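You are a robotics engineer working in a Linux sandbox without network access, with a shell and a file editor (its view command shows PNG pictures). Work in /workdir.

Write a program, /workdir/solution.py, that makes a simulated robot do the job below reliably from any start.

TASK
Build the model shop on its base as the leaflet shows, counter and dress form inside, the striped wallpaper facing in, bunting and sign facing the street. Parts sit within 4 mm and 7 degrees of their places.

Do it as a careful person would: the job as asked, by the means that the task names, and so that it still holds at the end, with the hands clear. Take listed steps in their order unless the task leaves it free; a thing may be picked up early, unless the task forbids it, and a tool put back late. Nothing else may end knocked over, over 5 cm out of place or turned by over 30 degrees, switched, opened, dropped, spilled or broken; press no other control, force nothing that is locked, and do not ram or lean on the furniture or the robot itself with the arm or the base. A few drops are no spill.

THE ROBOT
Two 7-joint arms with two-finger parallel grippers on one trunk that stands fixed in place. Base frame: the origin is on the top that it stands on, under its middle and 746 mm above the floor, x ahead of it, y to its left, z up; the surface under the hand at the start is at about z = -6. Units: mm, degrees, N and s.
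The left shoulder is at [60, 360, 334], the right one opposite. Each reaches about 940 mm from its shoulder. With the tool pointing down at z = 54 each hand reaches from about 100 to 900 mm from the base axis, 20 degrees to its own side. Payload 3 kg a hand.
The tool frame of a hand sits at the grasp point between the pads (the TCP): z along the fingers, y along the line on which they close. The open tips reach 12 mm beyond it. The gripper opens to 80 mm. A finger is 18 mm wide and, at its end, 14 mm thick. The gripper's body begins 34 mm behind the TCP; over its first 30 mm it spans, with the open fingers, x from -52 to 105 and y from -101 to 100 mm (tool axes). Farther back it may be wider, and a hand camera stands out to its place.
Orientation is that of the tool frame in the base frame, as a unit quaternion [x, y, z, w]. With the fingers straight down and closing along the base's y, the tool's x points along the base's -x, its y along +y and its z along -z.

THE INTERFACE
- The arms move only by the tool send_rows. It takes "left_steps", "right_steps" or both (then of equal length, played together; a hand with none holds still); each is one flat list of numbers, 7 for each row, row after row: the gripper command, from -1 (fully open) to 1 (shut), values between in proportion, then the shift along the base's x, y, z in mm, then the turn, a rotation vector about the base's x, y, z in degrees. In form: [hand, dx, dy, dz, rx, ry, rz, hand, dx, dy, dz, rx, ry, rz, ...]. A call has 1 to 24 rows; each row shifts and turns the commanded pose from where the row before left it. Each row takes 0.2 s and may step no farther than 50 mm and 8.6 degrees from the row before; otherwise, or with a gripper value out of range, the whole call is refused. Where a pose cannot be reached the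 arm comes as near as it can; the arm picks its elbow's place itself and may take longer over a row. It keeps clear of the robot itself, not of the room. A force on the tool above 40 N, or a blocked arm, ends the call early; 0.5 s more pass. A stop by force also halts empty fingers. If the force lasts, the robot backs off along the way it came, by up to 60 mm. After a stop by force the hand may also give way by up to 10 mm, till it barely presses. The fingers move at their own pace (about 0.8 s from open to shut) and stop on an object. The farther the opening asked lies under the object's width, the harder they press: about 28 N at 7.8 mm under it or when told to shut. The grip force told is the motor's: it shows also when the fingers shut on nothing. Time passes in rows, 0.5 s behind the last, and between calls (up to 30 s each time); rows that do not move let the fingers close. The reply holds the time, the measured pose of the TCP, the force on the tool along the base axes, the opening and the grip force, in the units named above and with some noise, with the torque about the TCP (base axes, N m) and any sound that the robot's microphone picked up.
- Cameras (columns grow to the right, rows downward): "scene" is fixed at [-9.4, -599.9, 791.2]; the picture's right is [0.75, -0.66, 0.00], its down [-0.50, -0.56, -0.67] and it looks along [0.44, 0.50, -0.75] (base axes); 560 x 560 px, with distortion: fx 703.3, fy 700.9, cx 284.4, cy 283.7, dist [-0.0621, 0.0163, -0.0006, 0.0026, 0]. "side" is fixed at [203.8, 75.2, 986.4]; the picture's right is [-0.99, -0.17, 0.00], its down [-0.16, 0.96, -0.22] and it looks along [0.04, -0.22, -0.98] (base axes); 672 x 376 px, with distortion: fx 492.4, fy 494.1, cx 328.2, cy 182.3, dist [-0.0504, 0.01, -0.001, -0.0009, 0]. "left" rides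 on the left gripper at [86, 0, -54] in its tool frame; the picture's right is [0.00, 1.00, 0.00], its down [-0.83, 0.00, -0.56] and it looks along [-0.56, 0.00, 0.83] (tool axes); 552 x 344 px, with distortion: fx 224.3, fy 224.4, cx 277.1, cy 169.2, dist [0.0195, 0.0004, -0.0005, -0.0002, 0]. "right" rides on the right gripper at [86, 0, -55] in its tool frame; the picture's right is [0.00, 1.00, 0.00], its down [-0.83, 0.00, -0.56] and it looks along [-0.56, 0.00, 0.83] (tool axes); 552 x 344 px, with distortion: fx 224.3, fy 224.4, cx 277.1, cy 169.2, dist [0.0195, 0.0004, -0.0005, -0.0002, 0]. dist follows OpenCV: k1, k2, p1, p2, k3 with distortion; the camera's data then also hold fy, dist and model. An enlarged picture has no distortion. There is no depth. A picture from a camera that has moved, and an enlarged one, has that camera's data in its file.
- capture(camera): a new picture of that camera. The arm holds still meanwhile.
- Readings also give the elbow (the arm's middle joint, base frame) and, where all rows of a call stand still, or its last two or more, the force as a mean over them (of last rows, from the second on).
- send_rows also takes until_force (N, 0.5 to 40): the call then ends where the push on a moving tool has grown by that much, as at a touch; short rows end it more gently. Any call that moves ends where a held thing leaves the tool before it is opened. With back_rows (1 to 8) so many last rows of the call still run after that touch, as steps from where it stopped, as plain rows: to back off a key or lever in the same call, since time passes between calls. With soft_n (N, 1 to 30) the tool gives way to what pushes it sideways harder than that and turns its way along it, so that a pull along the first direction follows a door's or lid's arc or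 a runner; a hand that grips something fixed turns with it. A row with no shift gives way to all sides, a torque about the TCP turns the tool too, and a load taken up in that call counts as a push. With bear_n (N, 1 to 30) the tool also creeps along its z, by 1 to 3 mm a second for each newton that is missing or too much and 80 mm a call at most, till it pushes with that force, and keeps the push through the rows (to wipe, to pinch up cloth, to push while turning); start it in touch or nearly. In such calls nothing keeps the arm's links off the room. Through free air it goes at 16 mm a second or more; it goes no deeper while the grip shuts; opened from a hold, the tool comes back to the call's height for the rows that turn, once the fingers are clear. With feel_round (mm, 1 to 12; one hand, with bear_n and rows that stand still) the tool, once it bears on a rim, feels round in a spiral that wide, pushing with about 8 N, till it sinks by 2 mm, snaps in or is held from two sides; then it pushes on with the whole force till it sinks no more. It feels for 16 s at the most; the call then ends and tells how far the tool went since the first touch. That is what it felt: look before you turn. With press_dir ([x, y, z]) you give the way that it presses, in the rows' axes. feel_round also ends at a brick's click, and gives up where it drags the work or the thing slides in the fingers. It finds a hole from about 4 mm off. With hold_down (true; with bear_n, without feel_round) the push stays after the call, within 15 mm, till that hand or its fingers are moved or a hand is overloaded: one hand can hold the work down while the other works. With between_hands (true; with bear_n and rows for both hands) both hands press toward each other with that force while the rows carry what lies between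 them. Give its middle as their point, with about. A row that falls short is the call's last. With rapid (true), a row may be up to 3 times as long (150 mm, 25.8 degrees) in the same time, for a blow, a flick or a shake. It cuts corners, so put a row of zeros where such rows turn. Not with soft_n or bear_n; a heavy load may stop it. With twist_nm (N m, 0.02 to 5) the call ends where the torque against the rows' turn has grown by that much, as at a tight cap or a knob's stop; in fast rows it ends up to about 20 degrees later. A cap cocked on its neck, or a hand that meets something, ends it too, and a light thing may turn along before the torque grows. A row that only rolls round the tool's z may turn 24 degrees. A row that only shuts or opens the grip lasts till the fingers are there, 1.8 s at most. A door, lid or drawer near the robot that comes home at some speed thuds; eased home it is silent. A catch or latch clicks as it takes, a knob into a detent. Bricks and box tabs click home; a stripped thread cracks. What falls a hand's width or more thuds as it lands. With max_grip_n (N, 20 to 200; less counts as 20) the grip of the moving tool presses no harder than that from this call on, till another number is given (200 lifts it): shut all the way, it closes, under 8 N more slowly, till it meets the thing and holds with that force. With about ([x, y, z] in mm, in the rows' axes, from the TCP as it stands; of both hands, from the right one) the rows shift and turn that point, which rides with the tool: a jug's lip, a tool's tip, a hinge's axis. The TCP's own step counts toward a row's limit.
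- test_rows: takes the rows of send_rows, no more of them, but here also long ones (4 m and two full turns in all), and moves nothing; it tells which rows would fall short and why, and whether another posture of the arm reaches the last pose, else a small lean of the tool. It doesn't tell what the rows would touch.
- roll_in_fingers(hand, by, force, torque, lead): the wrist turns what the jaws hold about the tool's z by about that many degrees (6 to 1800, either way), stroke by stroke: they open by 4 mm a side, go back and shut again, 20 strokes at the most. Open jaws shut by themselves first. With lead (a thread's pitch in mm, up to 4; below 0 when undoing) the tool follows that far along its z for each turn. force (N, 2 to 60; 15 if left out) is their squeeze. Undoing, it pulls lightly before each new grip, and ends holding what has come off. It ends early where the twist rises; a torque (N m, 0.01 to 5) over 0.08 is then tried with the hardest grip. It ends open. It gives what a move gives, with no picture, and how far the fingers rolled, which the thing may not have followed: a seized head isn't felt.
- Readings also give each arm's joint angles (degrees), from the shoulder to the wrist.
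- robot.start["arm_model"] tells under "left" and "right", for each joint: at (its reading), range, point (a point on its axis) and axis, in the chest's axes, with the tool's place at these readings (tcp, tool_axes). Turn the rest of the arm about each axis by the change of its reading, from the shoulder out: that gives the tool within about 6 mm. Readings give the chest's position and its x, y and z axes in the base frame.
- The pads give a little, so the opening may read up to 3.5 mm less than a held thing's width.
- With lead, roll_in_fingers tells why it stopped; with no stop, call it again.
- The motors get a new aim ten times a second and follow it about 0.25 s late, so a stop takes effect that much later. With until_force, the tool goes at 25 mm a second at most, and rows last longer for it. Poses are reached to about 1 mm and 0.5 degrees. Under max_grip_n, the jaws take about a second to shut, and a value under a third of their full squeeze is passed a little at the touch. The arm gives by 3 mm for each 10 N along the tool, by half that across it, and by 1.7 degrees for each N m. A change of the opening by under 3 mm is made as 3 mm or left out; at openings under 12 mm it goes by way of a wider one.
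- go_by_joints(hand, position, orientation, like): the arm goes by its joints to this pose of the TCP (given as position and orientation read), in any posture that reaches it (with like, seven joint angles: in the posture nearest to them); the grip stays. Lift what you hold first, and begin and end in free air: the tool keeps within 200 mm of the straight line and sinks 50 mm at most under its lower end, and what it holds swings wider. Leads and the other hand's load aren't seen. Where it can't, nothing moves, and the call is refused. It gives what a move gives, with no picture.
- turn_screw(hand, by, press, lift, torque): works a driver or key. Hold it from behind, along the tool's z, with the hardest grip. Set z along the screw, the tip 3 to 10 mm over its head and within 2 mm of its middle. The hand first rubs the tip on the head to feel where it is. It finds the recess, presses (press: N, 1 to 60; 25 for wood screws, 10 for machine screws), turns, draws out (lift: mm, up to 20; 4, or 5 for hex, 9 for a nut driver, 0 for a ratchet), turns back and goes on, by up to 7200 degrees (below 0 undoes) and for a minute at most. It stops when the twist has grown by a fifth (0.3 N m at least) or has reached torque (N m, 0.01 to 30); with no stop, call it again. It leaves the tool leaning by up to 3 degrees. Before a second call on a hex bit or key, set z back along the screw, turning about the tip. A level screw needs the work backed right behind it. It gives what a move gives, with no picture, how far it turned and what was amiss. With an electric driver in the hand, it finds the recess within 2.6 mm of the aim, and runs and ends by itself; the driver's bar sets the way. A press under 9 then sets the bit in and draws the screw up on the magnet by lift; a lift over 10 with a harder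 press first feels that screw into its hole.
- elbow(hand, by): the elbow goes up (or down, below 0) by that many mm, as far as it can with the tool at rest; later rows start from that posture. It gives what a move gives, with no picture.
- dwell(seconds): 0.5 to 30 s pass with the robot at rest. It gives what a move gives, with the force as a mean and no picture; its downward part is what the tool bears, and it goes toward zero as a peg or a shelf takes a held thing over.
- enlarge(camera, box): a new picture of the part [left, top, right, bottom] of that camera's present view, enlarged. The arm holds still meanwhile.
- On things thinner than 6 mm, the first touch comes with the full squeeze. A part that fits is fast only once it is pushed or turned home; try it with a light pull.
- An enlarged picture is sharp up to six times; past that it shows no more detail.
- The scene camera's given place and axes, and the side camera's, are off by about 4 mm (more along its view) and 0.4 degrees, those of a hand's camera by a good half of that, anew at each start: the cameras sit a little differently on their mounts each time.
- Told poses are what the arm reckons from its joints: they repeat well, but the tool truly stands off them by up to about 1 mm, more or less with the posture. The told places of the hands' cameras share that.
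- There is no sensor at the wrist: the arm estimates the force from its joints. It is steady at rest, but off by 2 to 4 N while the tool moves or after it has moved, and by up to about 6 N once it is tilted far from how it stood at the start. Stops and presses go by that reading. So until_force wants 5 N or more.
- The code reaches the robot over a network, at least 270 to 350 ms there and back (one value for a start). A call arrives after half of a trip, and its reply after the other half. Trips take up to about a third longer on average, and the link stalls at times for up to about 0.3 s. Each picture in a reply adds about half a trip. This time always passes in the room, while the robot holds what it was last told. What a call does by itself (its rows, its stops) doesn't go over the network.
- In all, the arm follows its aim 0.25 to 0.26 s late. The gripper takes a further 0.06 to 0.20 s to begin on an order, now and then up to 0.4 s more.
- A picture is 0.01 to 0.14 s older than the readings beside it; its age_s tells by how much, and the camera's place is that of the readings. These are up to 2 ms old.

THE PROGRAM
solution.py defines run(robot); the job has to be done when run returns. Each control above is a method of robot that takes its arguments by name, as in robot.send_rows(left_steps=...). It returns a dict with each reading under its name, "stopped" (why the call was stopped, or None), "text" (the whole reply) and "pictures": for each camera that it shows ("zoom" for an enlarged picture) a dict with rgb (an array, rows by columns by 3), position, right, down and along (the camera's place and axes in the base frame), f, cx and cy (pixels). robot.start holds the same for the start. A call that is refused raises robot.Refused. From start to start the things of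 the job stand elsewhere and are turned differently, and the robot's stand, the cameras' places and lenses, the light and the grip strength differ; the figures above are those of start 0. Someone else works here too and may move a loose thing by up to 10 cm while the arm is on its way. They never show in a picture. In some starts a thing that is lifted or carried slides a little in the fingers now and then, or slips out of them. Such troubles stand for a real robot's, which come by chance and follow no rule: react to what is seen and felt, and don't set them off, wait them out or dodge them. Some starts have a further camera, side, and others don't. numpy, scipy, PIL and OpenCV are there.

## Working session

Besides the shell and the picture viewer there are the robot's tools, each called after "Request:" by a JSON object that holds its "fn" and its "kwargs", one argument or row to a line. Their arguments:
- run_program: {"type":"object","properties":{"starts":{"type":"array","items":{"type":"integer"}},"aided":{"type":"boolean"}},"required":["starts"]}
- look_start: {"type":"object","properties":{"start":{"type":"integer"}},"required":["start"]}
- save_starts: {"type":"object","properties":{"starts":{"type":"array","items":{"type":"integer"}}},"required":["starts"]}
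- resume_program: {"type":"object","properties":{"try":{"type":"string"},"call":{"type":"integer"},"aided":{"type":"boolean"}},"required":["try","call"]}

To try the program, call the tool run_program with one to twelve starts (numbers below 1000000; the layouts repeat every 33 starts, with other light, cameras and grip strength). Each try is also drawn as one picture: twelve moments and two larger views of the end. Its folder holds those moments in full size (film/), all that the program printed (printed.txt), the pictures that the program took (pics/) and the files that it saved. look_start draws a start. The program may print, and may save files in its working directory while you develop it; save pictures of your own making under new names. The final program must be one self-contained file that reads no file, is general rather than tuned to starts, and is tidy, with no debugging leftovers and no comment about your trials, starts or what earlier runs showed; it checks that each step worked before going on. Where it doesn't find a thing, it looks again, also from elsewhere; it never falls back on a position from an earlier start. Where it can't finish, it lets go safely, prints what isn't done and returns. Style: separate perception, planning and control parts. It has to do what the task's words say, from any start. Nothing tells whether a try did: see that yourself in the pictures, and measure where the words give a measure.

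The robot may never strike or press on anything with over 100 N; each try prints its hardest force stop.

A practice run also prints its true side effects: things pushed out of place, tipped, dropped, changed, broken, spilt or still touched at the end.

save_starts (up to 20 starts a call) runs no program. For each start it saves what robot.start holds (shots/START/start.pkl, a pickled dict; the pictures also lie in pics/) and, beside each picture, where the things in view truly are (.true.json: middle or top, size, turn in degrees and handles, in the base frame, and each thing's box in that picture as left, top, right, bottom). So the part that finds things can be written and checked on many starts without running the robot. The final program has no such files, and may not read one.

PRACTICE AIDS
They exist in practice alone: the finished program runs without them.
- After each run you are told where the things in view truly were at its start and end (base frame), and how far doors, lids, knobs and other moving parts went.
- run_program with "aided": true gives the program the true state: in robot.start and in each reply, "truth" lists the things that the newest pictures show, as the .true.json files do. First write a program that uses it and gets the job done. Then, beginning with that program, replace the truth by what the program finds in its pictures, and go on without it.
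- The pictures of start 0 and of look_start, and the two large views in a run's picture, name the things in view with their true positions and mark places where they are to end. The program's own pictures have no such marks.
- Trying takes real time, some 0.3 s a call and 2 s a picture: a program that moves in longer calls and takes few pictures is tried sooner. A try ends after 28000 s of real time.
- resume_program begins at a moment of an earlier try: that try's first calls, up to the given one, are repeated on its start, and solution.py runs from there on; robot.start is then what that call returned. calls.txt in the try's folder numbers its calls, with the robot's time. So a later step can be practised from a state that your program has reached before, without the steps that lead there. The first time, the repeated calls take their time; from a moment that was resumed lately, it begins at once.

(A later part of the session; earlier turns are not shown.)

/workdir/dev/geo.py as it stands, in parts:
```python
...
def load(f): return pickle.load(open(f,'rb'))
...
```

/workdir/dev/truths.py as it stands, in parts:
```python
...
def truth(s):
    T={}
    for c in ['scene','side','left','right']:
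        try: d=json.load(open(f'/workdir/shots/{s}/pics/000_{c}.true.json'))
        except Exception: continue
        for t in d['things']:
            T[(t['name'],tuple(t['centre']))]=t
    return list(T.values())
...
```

```bash
cd /workdir && cat dev/src/50_plan.py dev/src/60_rig.py dev/src/65_motion.py dev/env.py dev/tw.py dev/lib.py dev/mk.py dev/mont.py dev/feas.py dev/e_survey.py dev/e_profile.py dev/truths.py
```

```text
# =============================================================================
# Planning: grasps
# =============================================================================

LEANS = (0, 15, -15, 28, -28, 40, -40, 52, -52)


@dataclass
class Plan:
    """How a part gets from where it is to its goal. grip is the tool's pose in the part's frame."""
    cost: float
    hand: str
    grip: np.ndarray
    width: float
    turn: float
    pick: tuple
    place: tuple


def grips(part, lean):
    for x, z, direction, width in part.holds:
        for side in (-90, 90):
            yield pose(x * part.scale, 0, z * part.scale) @ tool_frame(direction + side, lean), width * part.scale


def view_pose(target, heading, lean, distance):
    """The tool's pose at which its camera looks at the target."""
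    frame = tool_frame(heading, lean)
    camera = frame @ pose(*CAMERA_IN_TOOL, ry=-CAMERA_TILT)
    return shifted(frame, target - camera[:3, 3] - distance * camera[:3, 2])


class Planner:
    def __init__(self, world):
        self.world = world

    def view(self, hand, target, heading, lean, distance, other_joints, near, swing=45):
        """The posture that comes nearest to this view of the target, or None."""
        space = Space(hand, self.world.clutter() + self.world.floor(), other_joints, hand_boxes(80))
        best = (np.inf, None)
        changes = itertools.product(np.arange(-swing, swing + 1, 22.5), (0, -17, 17, -34), (0, 50, 110))
        for price, change in sorted((abs(c[0]) / 40 + abs(c[1]) / 15 + c[2] / 60, c) for c in changes):
            if price + 1 > best[0]:
                break
            T = view_pose(target, *np.add((heading, lean, distance), change))
            found = space.tool_gap(T) > 30 and space.best_posture([T], near)
            if found and found[0] + price < best[0]:
                best = found[0] + price, found[1]
        return best[1]

    def lift(self, foot_z):
        """How far a part must rise from this height to pass over everything near it."""
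        return max(45.0, self.world.table + 115 * self.world.base.scale + 20 - foot_z)

    def access(self, hand, T, tool, without, lift):
        """The best way straight down to the tool pose T: (cost, other arm's rest, posture above), or None."""
        world = self.world
        clutter, floor = world.clutter(without), world.floor()
        path = np.array([shifted(T, up * UP) for up in np.linspace(lift, 0, 6)])
        clearance = Space(hand, clutter, EASY_POSTURE, tool).tool_gap(path).min()
        if clearance < 2.5 or Space(hand, floor, EASY_POSTURE, tool).tool_gap(T) < 1.5:
            return None
        best = None
        for k, rest in enumerate(RESTS[OTHER[hand]]):
            found = Space(hand, clutter + floor, rest, tool).best_posture(path[[0, 3, 5]])
            if found:
                cost = found[0] + 0.3 * k + (max(14 - clearance, 0) / 6) ** 2
                if best is None or cost < best[0]:
                    best = cost, rest, found[1]
                if found[0] < 1.5:
                    break
        return best

    def plans(self, part, goal, turns, hands=("right", "left")):
        """Ways to carry the part to the goal, turned by one of the turns; the best first."""
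        without = [part] + [self.world.things[part.support]] * part.shape.round
        known, plans = {}, []

        def access(hand, foot, grip, width, spare):
            T = foot @ grip
            key = (hand, spare, round(width), *(T[:3].round(2) + 0.0).ravel())
            if key not in known:
                known[key] = self.access(hand, T, hand_boxes(width, spare), without, self.lift(foot[2, 3]))
            return known[key]

        for lean in LEANS:
            penalty = (lean / 25) ** 2
            if plans and min(plan.cost for plan in plans) < penalty + 1.5:
                break
            for (grip, width), hand in itertools.product(grips(part, lean), hands):
                body = HAND_BODY.moved(grip)
                if part.box().gaps(body.poses, body.halves).min() < 5:
                    continue
                places = [(found, turn) for turn in turns
                          if (found := access(hand, goal @ pose(rz=turn), grip, width, 8))]
                pick = places and access(hand, part.pose, grip, width, 14)
                if pick:
                    place, turn = min(places, key=lambda p: p[0][0] + travel(p[0][2], pick[2]) / 400)
                    cost = (penalty + pick[0] + place[0] + travel(place[2], pick[2]) / 400
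                            + abs(grip[0, 3]) / 25 + (width > 30) * 0.5)
                    plans.append(Plan(cost, hand, grip, width, turn, pick[1:], place[1:]))
        return sorted(plans, key=lambda plan: plan.cost)


# =============================================================================
# Control
# =============================================================================

class Trouble(Exception):
    """A step did not go as planned."""


class Rig:
    """The robot's controls, in poses and postures."""

    def __init__(self, robot):
        self.robot, self.reply = robot, robot.start
        self.opening = {hand: 80.0 for hand in OTHER}
        self.mount = {hand: np.zeros(6) for hand in OTHER}
        self.lens, self.camera_in_tool = {}, {}
        for hand in OTHER:
            self.lens[hand] = self.picture(hand, robot.start["pictures"][hand])
            self.camera_in_tool[hand] = inverse(self.pose(hand)) @ self.lens[hand].told

    def pose(self, hand):
        T = pose(*self.reply[hand + "_position"])
        T[:3, :3] = Rotation.from_quat(self.reply[hand + "_orientation"]).as_matrix()
        return T

    def joints(self, hand):
        return np.array(self.reply[hand + "_joint angles"])

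    def width(self, hand):
        return self.reply[hand + "_width"]

    def force(self, hand):
        return np.array(self.reply[hand + "_contact_force"])

    def send(self, hand, rows, **options):
        steps = [float(value) for row in rows for value in (1 - self.opening[hand] / 40, *row)]
        self.reply = self.robot.send_rows(**{hand + "_steps": steps}, **options)
        return self.reply["stopped"]

    def rows_to(self, hand, T, step):
        now = self.pose(hand)
        change = np.r_[T[:3, 3] - now[:3, 3], turn_between(now, T)]
        count = int(max(norm(change[:3]) / step, norm(change[3:]) / min(8, step / 2))) + 1
        return [change / count] * count

    def move(self, hand, T, step=30.0, touch=None):
        """Go straight to T in rows of this length; with touch, stop at that force. Tells whether it stopped."""
        rows = self.rows_to(hand, T, step)
        options = {"until_force": touch} if touch else {}
        return any(self.send(hand, rows[k:k + 24], **options) for k in range(0, len(rows), 24))

    def reaches(self, hand, T):
        rows = self.rows_to(hand, T, 30)
        rows = [np.mean(rows, 0) * len(rows) / 6] * 6
        steps = [float(value) for row in rows for value in (1 - self.opening[hand] / 40, *row)]
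        return "fall short" not in self.robot.test_rows(**{hand + "_steps": steps})["text"]

    def set_opening(self, hand, opening, force=None):
        self.opening[hand] = float(np.clip(opening, 0, 80))
        self.send(hand, [np.zeros(6)] * 3, **({"max_grip_n": force} if force else {}))
        return self.width(hand)

    def go(self, hand, joints):
        """One move by the joints; tells whether the arm got there."""
        T = tool_pose(hand, joints)
        try:
            self.reply = self.robot.go_by_joints(
                hand=hand, position=T[:3, 3].tolist(), like=joints.tolist(),
                orientation=Rotation.from_matrix(T[:3, :3]).as_quat().tolist())
        except self.robot.Refused:
            return False
        return not self.reply["stopped"]

    def picture(self, hand, data):
        return Picture(data, hand, self.pose(hand), self.width(hand), self.mount[hand])

    def enlarge(self, hand, box):
        reply = self.robot.enlarge(camera=hand, box=[int(round(edge)) for edge in box])
        return self.picture(hand, reply["pictures"]["zoom"])

    def look(self, hand, points=None, most=5.0):
        """A picture of the hand's camera, enlarged round the points by this factor at most."""
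        lens = self.lens[hand]
        if points is None:
            return self.enlarge(hand, (0, 0, *lens.size))
        pixels = lens.pixels(apply(inverse(self.pose(hand) @ self.camera_in_tool[hand]), points))
        low, high = np.clip([pixels.min(0), pixels.max(0)], 0, lens.size)
        half = lens.size / 2 * np.clip(((high - low + 10) / lens.size).max(), 1 / most, 1)
        middle = np.clip((low + high) / 2, half, lens.size - half)
        return self.enlarge(hand, (*(middle - half), *(middle + half)))


class Mover:
    """Moves the arms through the free space of the world."""

    def __init__(self, rig, world):
        self.rig, self.world = rig, world
        self.held = {hand: None for hand in OTHER}

    def space(self, hand, opening=None):
        tool, part = hand_boxes(self.rig.width(hand) if opening is None else opening), self.held[hand]
        if part:
            tool += part.box().moved(part.in_hand)
        obstacles = self.world.clutter(self.held.values()) + self.world.floor()
        return Space(hand, obstacles, self.rig.joints(OTHER[hand]), tool)

    def go(self, hand, goal):
        """Take the arm to a posture along a free route."""
        for attempt in range(4):
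            start = self.rig.joints(hand)
            if np.abs(start - goal).max() < 1:
                return
            route = self.space(hand).route(start, goal, attempt)
            if route is None:
                continue
            hops = []
            for a, b in zip([start] + route, route):
                count = int(travel(a, b) * (attempt + 1) / 110) + 1
                hops += list(np.linspace(a, b, count + 1)[1:])
            if all(self.rig.go(hand, hop) for hop in hops):
                return
        raise Trouble(f"no free way for the {hand} arm")

    def rise(self, hand, z):
        now = self.rig.pose(hand)
        if now[2, 3] < z:
            self.rig.move(hand, shifted(now, (z - now[2, 3]) * UP))


import sys,time,pickle,glob,os;sys.path.insert(0,'/workdir/dev')
from lib import source
from truths import truth
exec(source());exec(open('/workdir/dev/tw.py').read())
np.set_printoptions(suppress=True,linewidth=150,precision=2)
if os.path.exists("/workdir/tmp/m.png"): os.remove("/workdir/tmp/m.png")
def sv(im,n='m'): cv2.imwrite(f'/workdir/tmp/{n}.png',np.ascontiguousarray(im[...,::-1]))
def tile(ims,cols):
    h=max(i.shape[0] for i in ims);w=max(i.shape[1] for i in ims);o=np.zeros((h*((len(ims)+cols-1)//cols),w*cols,3),np.uint8)
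    for k,i in enumerate(ims): o[k//cols*h:k//cols*h+i.shape[0],k%cols*w:k%cols*w+i.shape[1]]=i
    return o
# development only: fill a World from the truth
def fill_world(W,T,leaf_x=None):
    by={}
    for t in T: by.setdefault(t['name'],[]).append(t)
    b=by['shop base'][0]; s=b['size'][0]/190; W.set_scale(s); W.table=b['foot_top_z'][0]
    P=lambda t,z=None: pose(t['centre'][0],t['centre'][1],W.table if z is None else z,rz=t['yaw'])
    W.base.pose=P(b,W.table+14*s)
    lw=by['long shop wall'][0]; W.rack.pose=P(lw,W.table+14*s)@pose(0,-90*s,0)
    for n,m in {'stand':'dress form stand','counter':'shop counter','roof':'shop roof','chimney':'chimney','dress form':'dress form'}.items():
        if m in by: W.things[n].pose=P(by[m][0])
    for n,t in zip(['left pot','middle pot'],by.get('rose pot',[])): W.things[n].pose=P(t)
    for p in W.parts:
        if p.racked: p.pose=W.rack.at(*p.racked,-(HOLE_DEPTH if p.shape.round else TAB))
    l=by.get('shop leaflet')
    if l:
        l=l[0]; F=pose(l['centre'][0],l['centre'][1],W.table,rz=l['yaw']+90)@pose(-l['size'][1]/2)
    else: F=pose(leaf_x,-200,W.table)
    W.backdrop=Boxes.spanning((0,200,-1500,1500,-30,305)).moved(F@pose(ry=31))+backdrop([])
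import pickle
def keep(name,p,png=True):
    if png: cv2.imwrite(name+'.png',p.rgb[::-1,::-1,::-1])
    pickle.dump({k:v for k,v in p.__dict__.items() if k in('hand','tool','opening','mount','rgb','focal','centre','size','told')},open(name+'.pkl','wb'))
def fetch(f):
    p=Picture.__new__(Picture);p.__dict__.update(pickle.load(open(f,'rb')));return p
def say(rig,h,tag=''):
    r=rig.reply;print(tag,'t',r['time'],h,r[h+'_position'],'F',r[h+'_contact_force'],'T',r[h+'_wrist_torque'],'w',r[h+'_width'],r[h+'_gripper_force'],r['stopped'],[l for l in r['text'].split('\n') if not l.startswith(('left_','right_','chest','time','left joints','right joints','truth'))])
def draw(things,p,blockers=None,gain=.7,k=1,reach=None):
    im=(255*(p.rgb/255)**gain).astype(np.uint8)
    if k!=1: im=cv2.resize(im,None,fx=k,fy=k,interpolation=cv2.INTER_CUBIC)
    for t in things:
        e=visible_edges(t,p,blockers)
        if not len(e): continue
        u,n,d=normals_in_picture(t,p,e);f,_,w,_=match_edges(t,p,e,.5)
        good=w*(np.abs(dot(f-u,n))/d<2.5*np.hypot(.11,.4/d))
        for a,g in zip(u,good): cv2.circle(im,tuple(int(round(x)) for x in ((a+.5)*k-.5)*16),int(1.1*16),(0,255,0) if g>.5 else (0,255,255) if g>0 else (255,0,0),-1,cv2.LINE_AA,4)
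    return im[::-1,::-1]
class Spy:
    """logs refusals and gathers the truth"""
    def __init__(s,robot): s.r=robot;s.seen={};s.start=robot.start;s.Refused=robot.Refused;s.last={};s.note(robot.start)
    def note(s,r):
        for t in r.get('truth',[]): s.seen[t['name'],tuple(t['centre'])]=t
        if r.get('truth'): s.last=r['truth']
    def __getattr__(s,k):
        f=getattr(s.r,k)
        def g(**a):
            try: r=f(**a)
            except s.Refused as e: print('REFUSED',k,{x:np.round(v,1).tolist() if isinstance(v,list) else v for x,v in a.items()},e);raise
            if k in('enlarge','capture'): s.note(r)
            if k=='go_by_joints':
                e=np.abs(np.array(r[a['hand']+'_joint angles'])-a['like']).max()
                if e>6 or r['stopped']: print('GO off',e,r['stopped'],np.round(a['like']),r[a['hand']+'_joint angles'])
            if k=='send_rows' and 'out of reach' in r['text']: print('SHORT',[l for l in r['text'].split('\n') if 'out of reach' in l])
            return r
        return g
import glob
def source(pats=('*',)):
    fs=sorted(set(f for p in pats for f in glob.glob(f'/workdir/dev/src/{p}.py')))
    return ''.join(open(f).read() for f in fs)
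# python3 dev/mk.py exp.py  -> solution.py = src + tw + exp
import sys;sys.path.insert(0,'/workdir/dev')
from lib import source
s=source()
for f in sys.argv[1:]: s+='\n'+open(f).read()
compile(s,'s','exec');open('/workdir/solution.py','w').write(s)
import sys,glob
import os
if os.path.exists("/workdir/tmp/m.png"): os.remove("/workdir/tmp/m.png")
from PIL import Image,ImageDraw
def mont(files,cols,out,rot=0,scale=1,label=True):
    ims=[Image.open(f).convert('RGB') for f in files]
    if rot: ims=[i.rotate(rot) for i in ims]
    if scale!=1: ims=[i.resize((int(i.width*scale),int(i.height*scale)),Image.LANCZOS) for i in ims]
    w=max(i.width for i in ims);h=max(i.height for i in ims)
    W=Image.new('RGB',(w*cols,h*((len(ims)+cols-1)//cols)))
    for k,(i,f) in enumerate(zip(ims,files)):
        W.paste(i,((k%cols)*w,(k//cols)*h))
        if label: ImageDraw.Draw(W).text(((k%cols)*w+3,(k//cols)*h+3),f.split('/')[-1][:-4],fill=(0,255,255))
    W.save(out)
if __name__=='__main__':
    mont(sys.argv[4:],int(sys.argv[1]),'/workdir/tmp/m.png',int(sys.argv[2]),float(sys.argv[3]))
import sys,time,pickle;sys.path.insert(0,'/workdir/dev')
from lib import source
from truths import truth
exec(source(['00*','10*','20*','40*','45*','50*']));exec(open('/workdir/dev/tw.py').read())
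np.set_printoptions(suppress=True,linewidth=150)
for s in map(int,sys.argv[1:]):
    T=truth(s);W=World();fill_world(W,T,max([t['centre'][0] for t in T if t['name']!='shop leaflet'])+65);P=Planner(W);t0=time.time();out=[]
    for p in W.parts:
        pl=P.plans(p,W.seat(p),p.turns)
        if pl:
            q=pl[0];lean=np.degrees(np.arcsin(-q.grip[2,0]))
            out.append(f"{p.name[:6]}:{q.hand[0]}{lean:.0f}/{q.cost:.1f}");p.pose=W.seat(p)@pose(rz=q.turn)
        else: out.append(f"{p.name.upper()}:NONE");p.pose=W.seat(p)@pose(rz=p.turns[0])
    print(s,f'{time.time()-t0:.0f}s',' '.join(out),flush=True)
STATIONS=[('left',(300,70),0),('left',(330,-170),0),('right',(380,-330),0),('right',(270,-590),-20)]
def run(robot):
    np.set_printoptions(suppress=True,precision=1,linewidth=150)
    robot=Spy(robot);rig=Rig(robot);W=World();P=Planner(W);M=Mover(rig,W);seen=robot.seen
    for h in OTHER: M.rise(h,380)
    M.go('right',RESTS['right'][0])
    for k,(h,xy,heading) in enumerate(STATIONS):
        M.go(OTHER[h],RESTS[OTHER[h]][0])
        q=P.view(h,np.r_[xy,0],heading,-CAMERA_TILT,430,rig.joints(OTHER[h]),rig.joints(h));M.go(h,q)
        keep(f's{k}_all',rig.look(h))
        for j,(u,v) in enumerate(itertools.product((0,262),(0,163))): keep(f's{k}_{j}',rig.enlarge(h,(u,v,u+290,v+181)),False)
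    T=list(seen.values());pickle.dump(T,open('truth.pkl','wb'))
    fill_world(W,T,max([t['centre'][0] for t in T if t['name']!='shop leaflet'])+65)
    for h in ('right','left'):
        M.go(OTHER[h],RESTS[OTHER[h]][0]);t0=rig.reply['time']
        for k,(heading,lean,d) in enumerate([(-135,-30,170),(-90,0,290),(-20,-30,300),(20,5,190),(90,-30,170),(135,0,220)]):
            q=P.view(h,W.base.pose[:3,3],heading,lean,d,rig.joints(OTHER[h]),rig.joints(h))
            if q is None: print('noview',h,k);continue
            try: M.go(h,q)
            except Trouble as e: print(e,rig.joints(h),q,M.space(h).gap(np.array([rig.joints(h),q])));continue
            keep(f'c_{h}{k}',rig.look(h,apply(W.base.pose,BASE.rings.reshape(-1,3)*W.base.scale)),False)
        print(h,rig.reply['time']-t0)
    for k,heading in enumerate((90,-90)):
        q=P.view(h,W.rack.at(0,0,30)[:3,3],yaw_of(W.rack.pose)+heading,0,260,rig.joints(OTHER[h]),rig.joints(h))
        if q is None: print('noview rack',k);continue
        try: M.go(h,q)
        except Trouble as e: print(e,rig.joints(h),q);continue
        keep(f'r{k}',rig.look(h,apply(W.rack.at(0,0,30),RACK.rings.reshape(-1,3)*1.2)))
    return
def run(robot):
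    np.set_printoptions(suppress=True,precision=1,linewidth=150)
    rig=Rig(robot);W=World();fill_world(W,robot.start['truth'],560);P=Planner(W);M=Mover(rig,W)
    for h in OTHER: M.rise(h,380)
    M.go('left',RESTS['left'][0]);M.go('right',RESTS['right'][0])
    for name in ['stand','counter','dress form','left pot','lamp','chimney','roof','sign']:
        p=W.things[name];h='left';o='right';tag=name.replace(' ','_')
        best=None
        for grip,width in grips(p,0):
            a=P.access(h,p.pose@grip,hand_boxes(width,14),[p],P.lift(p.pose[2,3]))
            if a and(best is None or a[0]<best[0][0]): best=a,grip,width
        if not best: print('no grasp',name);continue
        (c,rest,q),grip,width=best;T=p.pose@grip
        M.go(o,rest);rig.set_opening(h,width+14);M.go(h,q);print(name,q,rig.joints(h),rig.reaches(h,T))
        hi=rig.pose(h)
        rig.move(h,shifted(T,70*UP));keep(tag+'_look',rig.look(h,apply(p.pose,p.shape.rings.reshape(-1,3)*p.scale*1.3)))
        rig.move(h,T,touch=8);say(rig,h,'down');print(rig.joints(h))
        rig.set_opening(h,0,20);say(rig,h,'shut');Tg=rig.pose(h)
        p.in_hand=inverse(grip);M.held[h]=p
        rig.move(h,hi);say(rig,h,'up')
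        keep(tag+'_own',rig.look(h,apply(rig.pose(h)@p.in_hand,p.shape.rings.reshape(-1,3)*p.scale*1.3)))
        S=shifted(tool_frame(0),(400,0,330));M.go(h,M.space(h).best_posture([S])[1])
        mid=apply(rig.pose(h)@p.in_hand,(0,0,p.shape.top*p.scale/2))
        for k,(tilt,spin) in enumerate([(90,0),(90,90),(125,90)]):
            if spin and k==1:
                r=M.space(h).best_posture([S@pose(rz=-90)],rig.joints(h));M.go(h,r[1])
            F=tool_frame(90,tilt-CAMERA_TILT);al=F[:3,:3]@[-.562,0,.827];d=230 if name!='roof' else 260
            V=shifted(F,mid-d*al-F[:3,:3]@CAMERA_IN_TOOL)
            r=M.space(o).best_posture([V],rig.joints(o))
            if not r: print('no view',k);continue
            M.go(o,r[1]);keep(f'{tag}_v{k}',rig.look(o,apply(rig.pose(h)@p.in_hand,p.shape.rings.reshape(-1,3)*p.scale*1.15),6))
            pickle.dump((rig.pose(h),p.in_hand,p.scale),open(f'{tag}_v{k}_h.pkl','wb'))
            if k==0: M.go(o,rest)
        M.go(o,rest);M.go(h,q);rig.move(h,shifted(Tg,15*UP));rig.move(h,Tg,step=2,touch=8);say(rig,h,'back')
        rig.set_opening(h,width+14);M.held[h]=None;rig.move(h,hi)
import json,glob,pickle,numpy as np
def truth(s):
    T={}
    for c in ['scene','side','left','right']:
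        try: d=json.load(open(f'/workdir/shots/{s}/pics/000_{c}.true.json'))
        except Exception: continue
        for t in d['things']:
            T[(t['name'],tuple(t['centre']))]=t
    return list(T.values())
if __name__=='__main__':
    for s in range(33):
        d=pickle.load(open(f'/workdir/shots/{s}/start.pkl','rb'))
        print('---',s,list(d['pictures']),d['left_position'],d['right_position'],d['pictures']['scene']['position'],d['pictures'].get('side',{}).get('position'))
        if s<6:
          for t in truth(s): print('   ',t['name'],t['centre'],t['size'],t['yaw'],t['tilt'],t['foot_top_z'],{k:v for k,v in t.items() if k not in('name','centre','size','yaw','tilt','foot_top_z','box')})
```

```bash
cd /workdir && ls -la runs/013_start40 runs/010_start0 | head -150; ls shots | head -40; ls shots/0 shots/0/pics; ls pics start0/pics
```

```text
runs/010_start0:
total 24536
drwxr-xr-x  2 agent agent    4096 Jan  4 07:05 .
drwxr-xr-x 26 agent agent    4096 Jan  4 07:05 ..
-rw-r--r--  1 agent agent    4110 Jan  1  1970 calls.txt
-rw-r--r--  1 agent agent  575456 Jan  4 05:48 counter_look.pkl
-rw-r--r--  1 agent agent  258858 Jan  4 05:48 counter_look.png
-rw-r--r--  1 agent agent  575456 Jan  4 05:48 counter_own.pkl
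-rw-r--r--  1 agent agent  329207 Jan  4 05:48 counter_own.png
-rw-r--r--  1 agent agent  575457 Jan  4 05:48 counter_v0.pkl
-rw-r--r--  1 agent agent  167219 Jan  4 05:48 counter_v0.png
-rw-r--r--  1 agent agent     449 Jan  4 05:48 counter_v0_h.pkl
-rw-r--r--  1 agent agent  575457 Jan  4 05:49 counter_v1.pkl
-rw-r--r--  1 agent agent  170969 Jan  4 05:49 counter_v1.png
-rw-r--r--  1 agent agent     449 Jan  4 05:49 counter_v1_h.pkl
-rw-r--r--  1 agent agent  575457 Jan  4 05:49 counter_v2.pkl
-rw-r--r--  1 agent agent  203210 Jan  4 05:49 counter_v2.png
-rw-r--r--  1 agent agent     449 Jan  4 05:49 counter_v2_h.pkl
-rw-r--r--  1 agent agent  575456 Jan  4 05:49 dress_form_look.pkl
-rw-r--r--  1 agent agent  263324 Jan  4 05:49 dress_form_look.png
-rw-r--r--  1 agent agent  575456 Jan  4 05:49 dress_form_own.pkl
-rw-r--r--  1 agent agent  320026 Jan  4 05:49 dress_form_own.png
-rw-r--r--  1 agent agent  575457 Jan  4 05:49 dress_form_v0.pkl
-rw-r--r--  1 agent agent  158402 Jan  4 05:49 dress_form_v0.png
-rw-r--r--  1 agent agent     449 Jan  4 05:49 dress_form_v0_h.pkl
-rw-r--r--  1 agent agent  575457 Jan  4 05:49 dress_form_v1.pkl
-rw-r--r--  1 agent agent  164338 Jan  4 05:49 dress_form_v1.png
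-rw-r--r--  1 agent agent     449 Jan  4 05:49 dress_form_v1_h.pkl
-rw-r--r--  1 agent agent  575457 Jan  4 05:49 dress_form_v2.pkl
-rw-r--r--  1 agent agent  191120 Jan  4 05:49 dress_form_v2.png
-rw-r--r--  1 agent agent     449 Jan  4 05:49 dress_form_v2_h.pkl
-rw-r--r--  1 agent agent 1208256 Jan  1  1970 film.png
-rw-r--r--  1 agent agent  575456 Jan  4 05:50 lamp_look.pkl
-rw-r--r--  1 agent agent  277863 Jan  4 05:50 lamp_look.png
-rw-r--r--  1 agent agent  575456 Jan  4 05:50 lamp_own.pkl
-rw-r--r--  1 agent agent  332128 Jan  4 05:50 lamp_own.png
-rw-r--r--  1 agent agent  575457 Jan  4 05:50 lamp_v0.pkl
-rw-r--r--  1 agent agent  170117 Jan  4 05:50 lamp_v0.png
-rw-r--r--  1 agent agent     449 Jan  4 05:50 lamp_v0_h.pkl
-rw-r--r--  1 agent agent  575457 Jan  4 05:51 lamp_v1.pkl
-rw-r--r--  1 agent agent  186504 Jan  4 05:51 lamp_v1.png
-rw-r--r--  1 agent agent     449 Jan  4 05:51 lamp_v1_h.pkl
-rw-r--r--  1 agent agent  575457 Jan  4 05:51 lamp_v2.pkl
-rw-r--r--  1 agent agent  213043 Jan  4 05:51 lamp_v2.png
-rw-r--r--  1 agent agent     449 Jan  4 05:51 lamp_v2_h.pkl
-rw-r--r--  1 agent agent  575456 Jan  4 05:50 left_pot_look.pkl
-rw-r--r--  1 agent agent  273121 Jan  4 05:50 left_pot_look.png
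-rw-r--r--  1 agent agent  575456 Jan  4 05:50 left_pot_own.pkl
-rw-r--r--  1 agent agent  309116 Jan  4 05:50 left_pot_own.png
-rw-r--r--  1 agent agent  575457 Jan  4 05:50 left_pot_v0.pkl
-rw-r--r--  1 agent agent  163595 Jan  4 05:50 left_pot_v0.png
-rw-r--r--  1 agent agent     449 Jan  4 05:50 left_pot_v0_h.pkl
-rw-r--r--  1 agent agent  575457 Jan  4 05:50 left_pot_v1.pkl
-rw-r--r--  1 agent agent  178826 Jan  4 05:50 left_pot_v1.png
-rw-r--r--  1 agent agent     449 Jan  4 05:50 left_pot_v1_h.pkl
-rw-r--r--  1 agent agent  575457 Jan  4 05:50 left_pot_v2.pkl
-rw-r--r--  1 agent agent  201390 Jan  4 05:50 left_pot_v2.png
-rw-r--r--  1 agent agent     449 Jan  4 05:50 left_pot_v2_h.pkl
-rw-r--r--  1 agent agent    3346 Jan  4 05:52 printed.txt
-rw-r--r--  1 agent agent  575456 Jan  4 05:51 roof_look.pkl
-rw-r--r--  1 agent agent  329237 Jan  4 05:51 roof_look.png
-rw-r--r--  1 agent agent  575456 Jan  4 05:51 roof_own.pkl
-rw-r--r--  1 agent agent  362378 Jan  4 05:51 roof_own.png
-rw-r--r--  1 agent agent  575457 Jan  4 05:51 roof_v0.pkl
-rw-r--r--  1 agent agent  197720 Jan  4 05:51 roof_v0.png
-rw-r--r--  1 agent agent     449 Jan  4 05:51 roof_v0_h.pkl
-rw-r--r--  1 agent agent  575457 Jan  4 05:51 roof_v1.pkl
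-rw-r--r--  1 agent agent  192123 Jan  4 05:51 roof_v1.png
-rw-r--r--  1 agent agent     449 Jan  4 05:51 roof_v1_h.pkl
-rw-r--r--  1 agent agent  575457 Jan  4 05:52 roof_v2.pkl
-rw-r--r--  1 agent agent  226353 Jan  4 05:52 roof_v2.png
-rw-r--r--  1 agent agent     449 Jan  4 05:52 roof_v2_h.pkl
-rw-r--r--  1 agent agent   37716 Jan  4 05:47 solution.py
-rw-r--r--  1 agent agent  575456 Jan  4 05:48 stand_look.pkl
-rw-r--r--  1 agent agent  260185 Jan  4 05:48 stand_look.png
-rw-r--r--  1 agent agent  575456 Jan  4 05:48 stand_own.pkl
-rw-r--r--  1 agent agent  337056 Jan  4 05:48 stand_own.png
-rw-r--r--  1 agent agent  575457 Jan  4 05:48 stand_v0.pkl
-rw-r--r--  1 agent agent  163782 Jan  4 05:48 stand_v0.png
-rw-r--r--  1 agent agent     449 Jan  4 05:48 stand_v0_h.pkl
-rw-r--r--  1 agent agent  163782 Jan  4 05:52 stand_v1.png
-rw-r--r--  1 agent agent  575457 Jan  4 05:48 stand_v2.pkl
-rw-r--r--  1 agent agent  212613 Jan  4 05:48 stand_v2.png
-rw-r--r--  1 agent agent     449 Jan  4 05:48 stand_v2_h.pkl

runs/013_start40:
total 22452
drwxr-xr-x  2 agent agent    4096 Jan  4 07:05 .
drwxr-xr-x 26 agent agent    4096 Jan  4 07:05 ..
-rw-r--r--  1 agent agent  575456 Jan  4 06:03 c_left0.pkl
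-rw-r--r--  1 agent agent  575456 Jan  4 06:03 c_left1.pkl
-rw-r--r--  1 agent agent  575456 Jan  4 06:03 c_left2.pkl
-rw-r--r--  1 agent agent  575456 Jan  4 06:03 c_left3.pkl
-rw-r--r--  1 agent agent  575456 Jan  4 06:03 c_left4.pkl
-rw-r--r--  1 agent agent  575456 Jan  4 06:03 c_left5.pkl
-rw-r--r--  1 agent agent  575457 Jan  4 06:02 c_right0.pkl
-rw-r--r--  1 agent agent  575457 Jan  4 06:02 c_right1.pkl
-rw-r--r--  1 agent agent  575457 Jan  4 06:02 c_right2.pkl
-rw-r--r--  1 agent agent  575457 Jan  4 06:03 c_right3.pkl
-rw-r--r--  1 agent agent  575457 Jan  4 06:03 c_right4.pkl
-rw-r--r--  1 agent agent  575457 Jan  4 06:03 c_right5.pkl
-rw-r--r--  1 agent agent    1349 Jan  1  1970 calls.txt
-rw-r--r--  1 agent agent 1460666 Jan  1  1970 film.png
-rw-r--r--  1 agent agent     146 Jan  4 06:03 printed.txt
-rw-r--r--  1 agent agent  575456 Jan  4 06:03 r0.pkl
-rw-r--r--  1 agent agent  271562 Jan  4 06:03 r0.png
-rw-r--r--  1 agent agent  575456 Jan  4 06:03 r1.pkl
-rw-r--r--  1 agent agent  262904 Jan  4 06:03 r1.png
-rw-r--r--  1 agent agent  575456 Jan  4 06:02 s0_0.pkl
-rw-r--r--  1 agent agent  575456 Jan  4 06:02 s0_1.pkl
-rw-r--r--  1 agent agent  575456 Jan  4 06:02 s0_2.pkl
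-rw-r--r--  1 agent agent  575456 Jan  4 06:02 s0_3.pkl
-rw-r--r--  1 agent agent  575456 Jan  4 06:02 s0_all.pkl
-rw-r--r--  1 agent agent  287703 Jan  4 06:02 s0_all.png
-rw-r--r--  1 agent agent  575456 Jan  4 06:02 s1_0.pkl
-rw-r--r--  1 agent agent  575456 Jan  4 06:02 s1_1.pkl
-rw-r--r--  1 agent agent  575456 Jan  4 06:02 s1_2.pkl
-rw-r--r--  1 agent agent  575456 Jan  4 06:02 s1_3.pkl
-rw-r--r--  1 agent agent  575456 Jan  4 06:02 s1_all.pkl
-rw-r--r--  1 agent agent  304910 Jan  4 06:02 s1_all.png
-rw-r--r--  1 agent agent  575457 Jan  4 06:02 s2_0.pkl
-rw-r--r--  1 agent agent  575457 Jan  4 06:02 s2_1.pkl
-rw-r--r--  1 agent agent  575457 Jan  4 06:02 s2_2.pkl
-rw-r--r--  1 agent agent  575457 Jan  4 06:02 s2_3.pkl
-rw-r--r--  1 agent agent  575457 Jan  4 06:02 s2_all.pkl
-rw-r--r--  1 agent agent  336776 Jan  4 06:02 s2_all.png
-rw-r--r--  1 agent agent  575457 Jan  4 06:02 s3_0.pkl
-rw-r--r--  1 agent agent  575457 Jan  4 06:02 s3_1.pkl
-rw-r--r--  1 agent agent  575457 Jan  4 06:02 s3_2.pkl
-rw-r--r--  1 agent agent  575457 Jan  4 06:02 s3_3.pkl
-rw-r--r--  1 agent agent  575457 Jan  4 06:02 s3_all.pkl
-rw-r--r--  1 agent agent  338244 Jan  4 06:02 s3_all.png
-rw-r--r--  1 agent agent   49323 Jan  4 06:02 solution.py
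-rw-r--r--  1 agent agent    2374 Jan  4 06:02 truth.pkl
0
1
10
11
12
13
14
15
16
17
18
19
2
20
21
22
23
24
25
26
27
28
29
3
30
31
32
4
5
6
7
8
9
shots/0:
pics
start.pkl

shots/0/pics:
000_left.json
000_left.png
000_left.true.json
000_right.json
000_right.png
000_right.true.json
000_scene.json
000_scene.png
000_scene.true.json
000_side.json
000_side.png
000_side.true.json
pics:

start0/pics:
000_left.json
000_left.png
000_right.json
000_right.png
000_scene.json
000_scene.png
000_side.json
000_side.png
```

```bash
cd /workdir && python3 dev/mont.py 2 0 1.4 runs/013_start40/s0_all.png runs/013_start40/s1_all.png runs/013_start40/s2_all.png runs/013_start40/s3_all.png runs/013_start40/r0.png runs/013_start40/r1.png; python3 -c "
import pickle
for t in pickle.load(open('runs/013_start40/truth.pkl','rb')): print({k:v for k,v in t.items() if k!='box'})"
```

```text
{'name': 'shop base', 'centre': [308.0, -145.0, -2.0], 'size': [197.0, 120.0, 15.0], 'yaw': -16.0, 'tilt': 0, 'foot_top_z': [-9.0, 5.0]}
{'name': 'shop counter', 'centre': [315.0, -405.0, 7.0], 'size': [35.0, 19.0, 33.0], 'yaw': -170.0, 'tilt': 0, 'foot_top_z': [-9.0, 23.0]}
{'name': 'dress form stand', 'centre': [518.0, -65.0, 13.0], 'size': [15.0, 15.0, 45.0], 'yaw': 163.0, 'tilt': 0, 'foot_top_z': [-9.0, 36.0]}
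{'name': 'dress form', 'centre': [257.0, -398.0, 8.0], 'size': [20.0, 20.0, 34.0], 'yaw': 53.0, 'tilt': 0, 'foot_top_z': [-9.0, 25.0]}
{'name': 'long shop wall', 'centre': [413.0, 57.0, 37.0], 'size': [156.0, 4.0, 82.0], 'yaw': -87.0, 'tilt': 0, 'foot_top_z': [-4.0, 78.0]}
{'name': 'short shop wall', 'centre': [270.0, 95.0, 37.0], 'size': [46.0, 4.0, 82.0], 'yaw': -87.0, 'tilt': 0, 'foot_top_z': [-4.0, 78.0]}
{'name': 'short shop wall', 'centre': [322.0, 5.0, 37.0], 'size': [46.0, 4.0, 82.0], 'yaw': -87.0, 'tilt': 0, 'foot_top_z': [-4.0, 78.0]}
{'name': 'gate panel', 'centre': [317.0, 93.0, 37.0], 'size': [56.0, 4.0, 82.0], 'yaw': -87.0, 'tilt': 0, 'foot_top_z': [-4.0, 78.0]}
{'name': 'window panel', 'centre': [366.0, 54.0, 37.0], 'size': [98.0, 4.0, 82.0], 'yaw': -87.0, 'tilt': 0, 'foot_top_z': [-4.0, 78.0]}
{'name': 'shop roof', 'centre': [308.0, -334.0, 0.0], 'size': [164.0, 60.0, 19.0], 'yaw': -9.0, 'tilt': 0, 'foot_top_z': [-9.0, 9.0]}
{'name': 'shop sign', 'centre': [224.0, 82.0, 13.0], 'size': [66.0, 4.0, 34.0], 'yaw': -87.0, 'tilt': 0, 'foot_top_z': [-4.0, 30.0]}
{'name': 'chimney', 'centre': [133.0, -250.0, 8.0], 'size': [17.0, 17.0, 34.0], 'yaw': 25.0, 'tilt': 0, 'foot_top_z': [-9.0, 24.0]}
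{'name': 'rose pot', 'centre': [433.0, -267.0, 6.0], 'size': [20.0, 20.0, 32.0], 'yaw': 169.0, 'tilt': 0, 'foot_top_z': [-9.0, 22.0]}
{'name': 'rose pot', 'centre': [92.0, -247.0, 6.0], 'size': [20.0, 20.0, 32.0], 'yaw': 66.0, 'tilt': 0, 'foot_top_z': [-9.0, 22.0]}
{'name': 'street lamp', 'centre': [229.0, -1.0, 40.0], 'size': [18.0, 18.0, 89.0], 'yaw': -87.0, 'tilt': 0, 'foot_top_z': [-4.0, 85.0]}
{'name': 'shop leaflet', 'centre': [644.0, -178.0, 122.0], 'size': [415.0, 190.0, 262.0], 'yaw': -98.0, 'tilt': 0, 'foot_top_z': [-9.0, 253.0]}
{'name': 'wall rack', 'centre': [320.0, 51.0, -2.0], 'size': [171.0, 218.0, 15.0], 'yaw': -87.0, 'tilt': 0, 'foot_top_z': [-9.0, 5.0]}
{'name': 'book page', 'centre': [337.0, -539.0, 4.0], 'size': [109.0, 58.0, 7.0], 'yaw': -94.0, 'tilt': 0, 'foot_top_z': [1.0, 8.0]}
```

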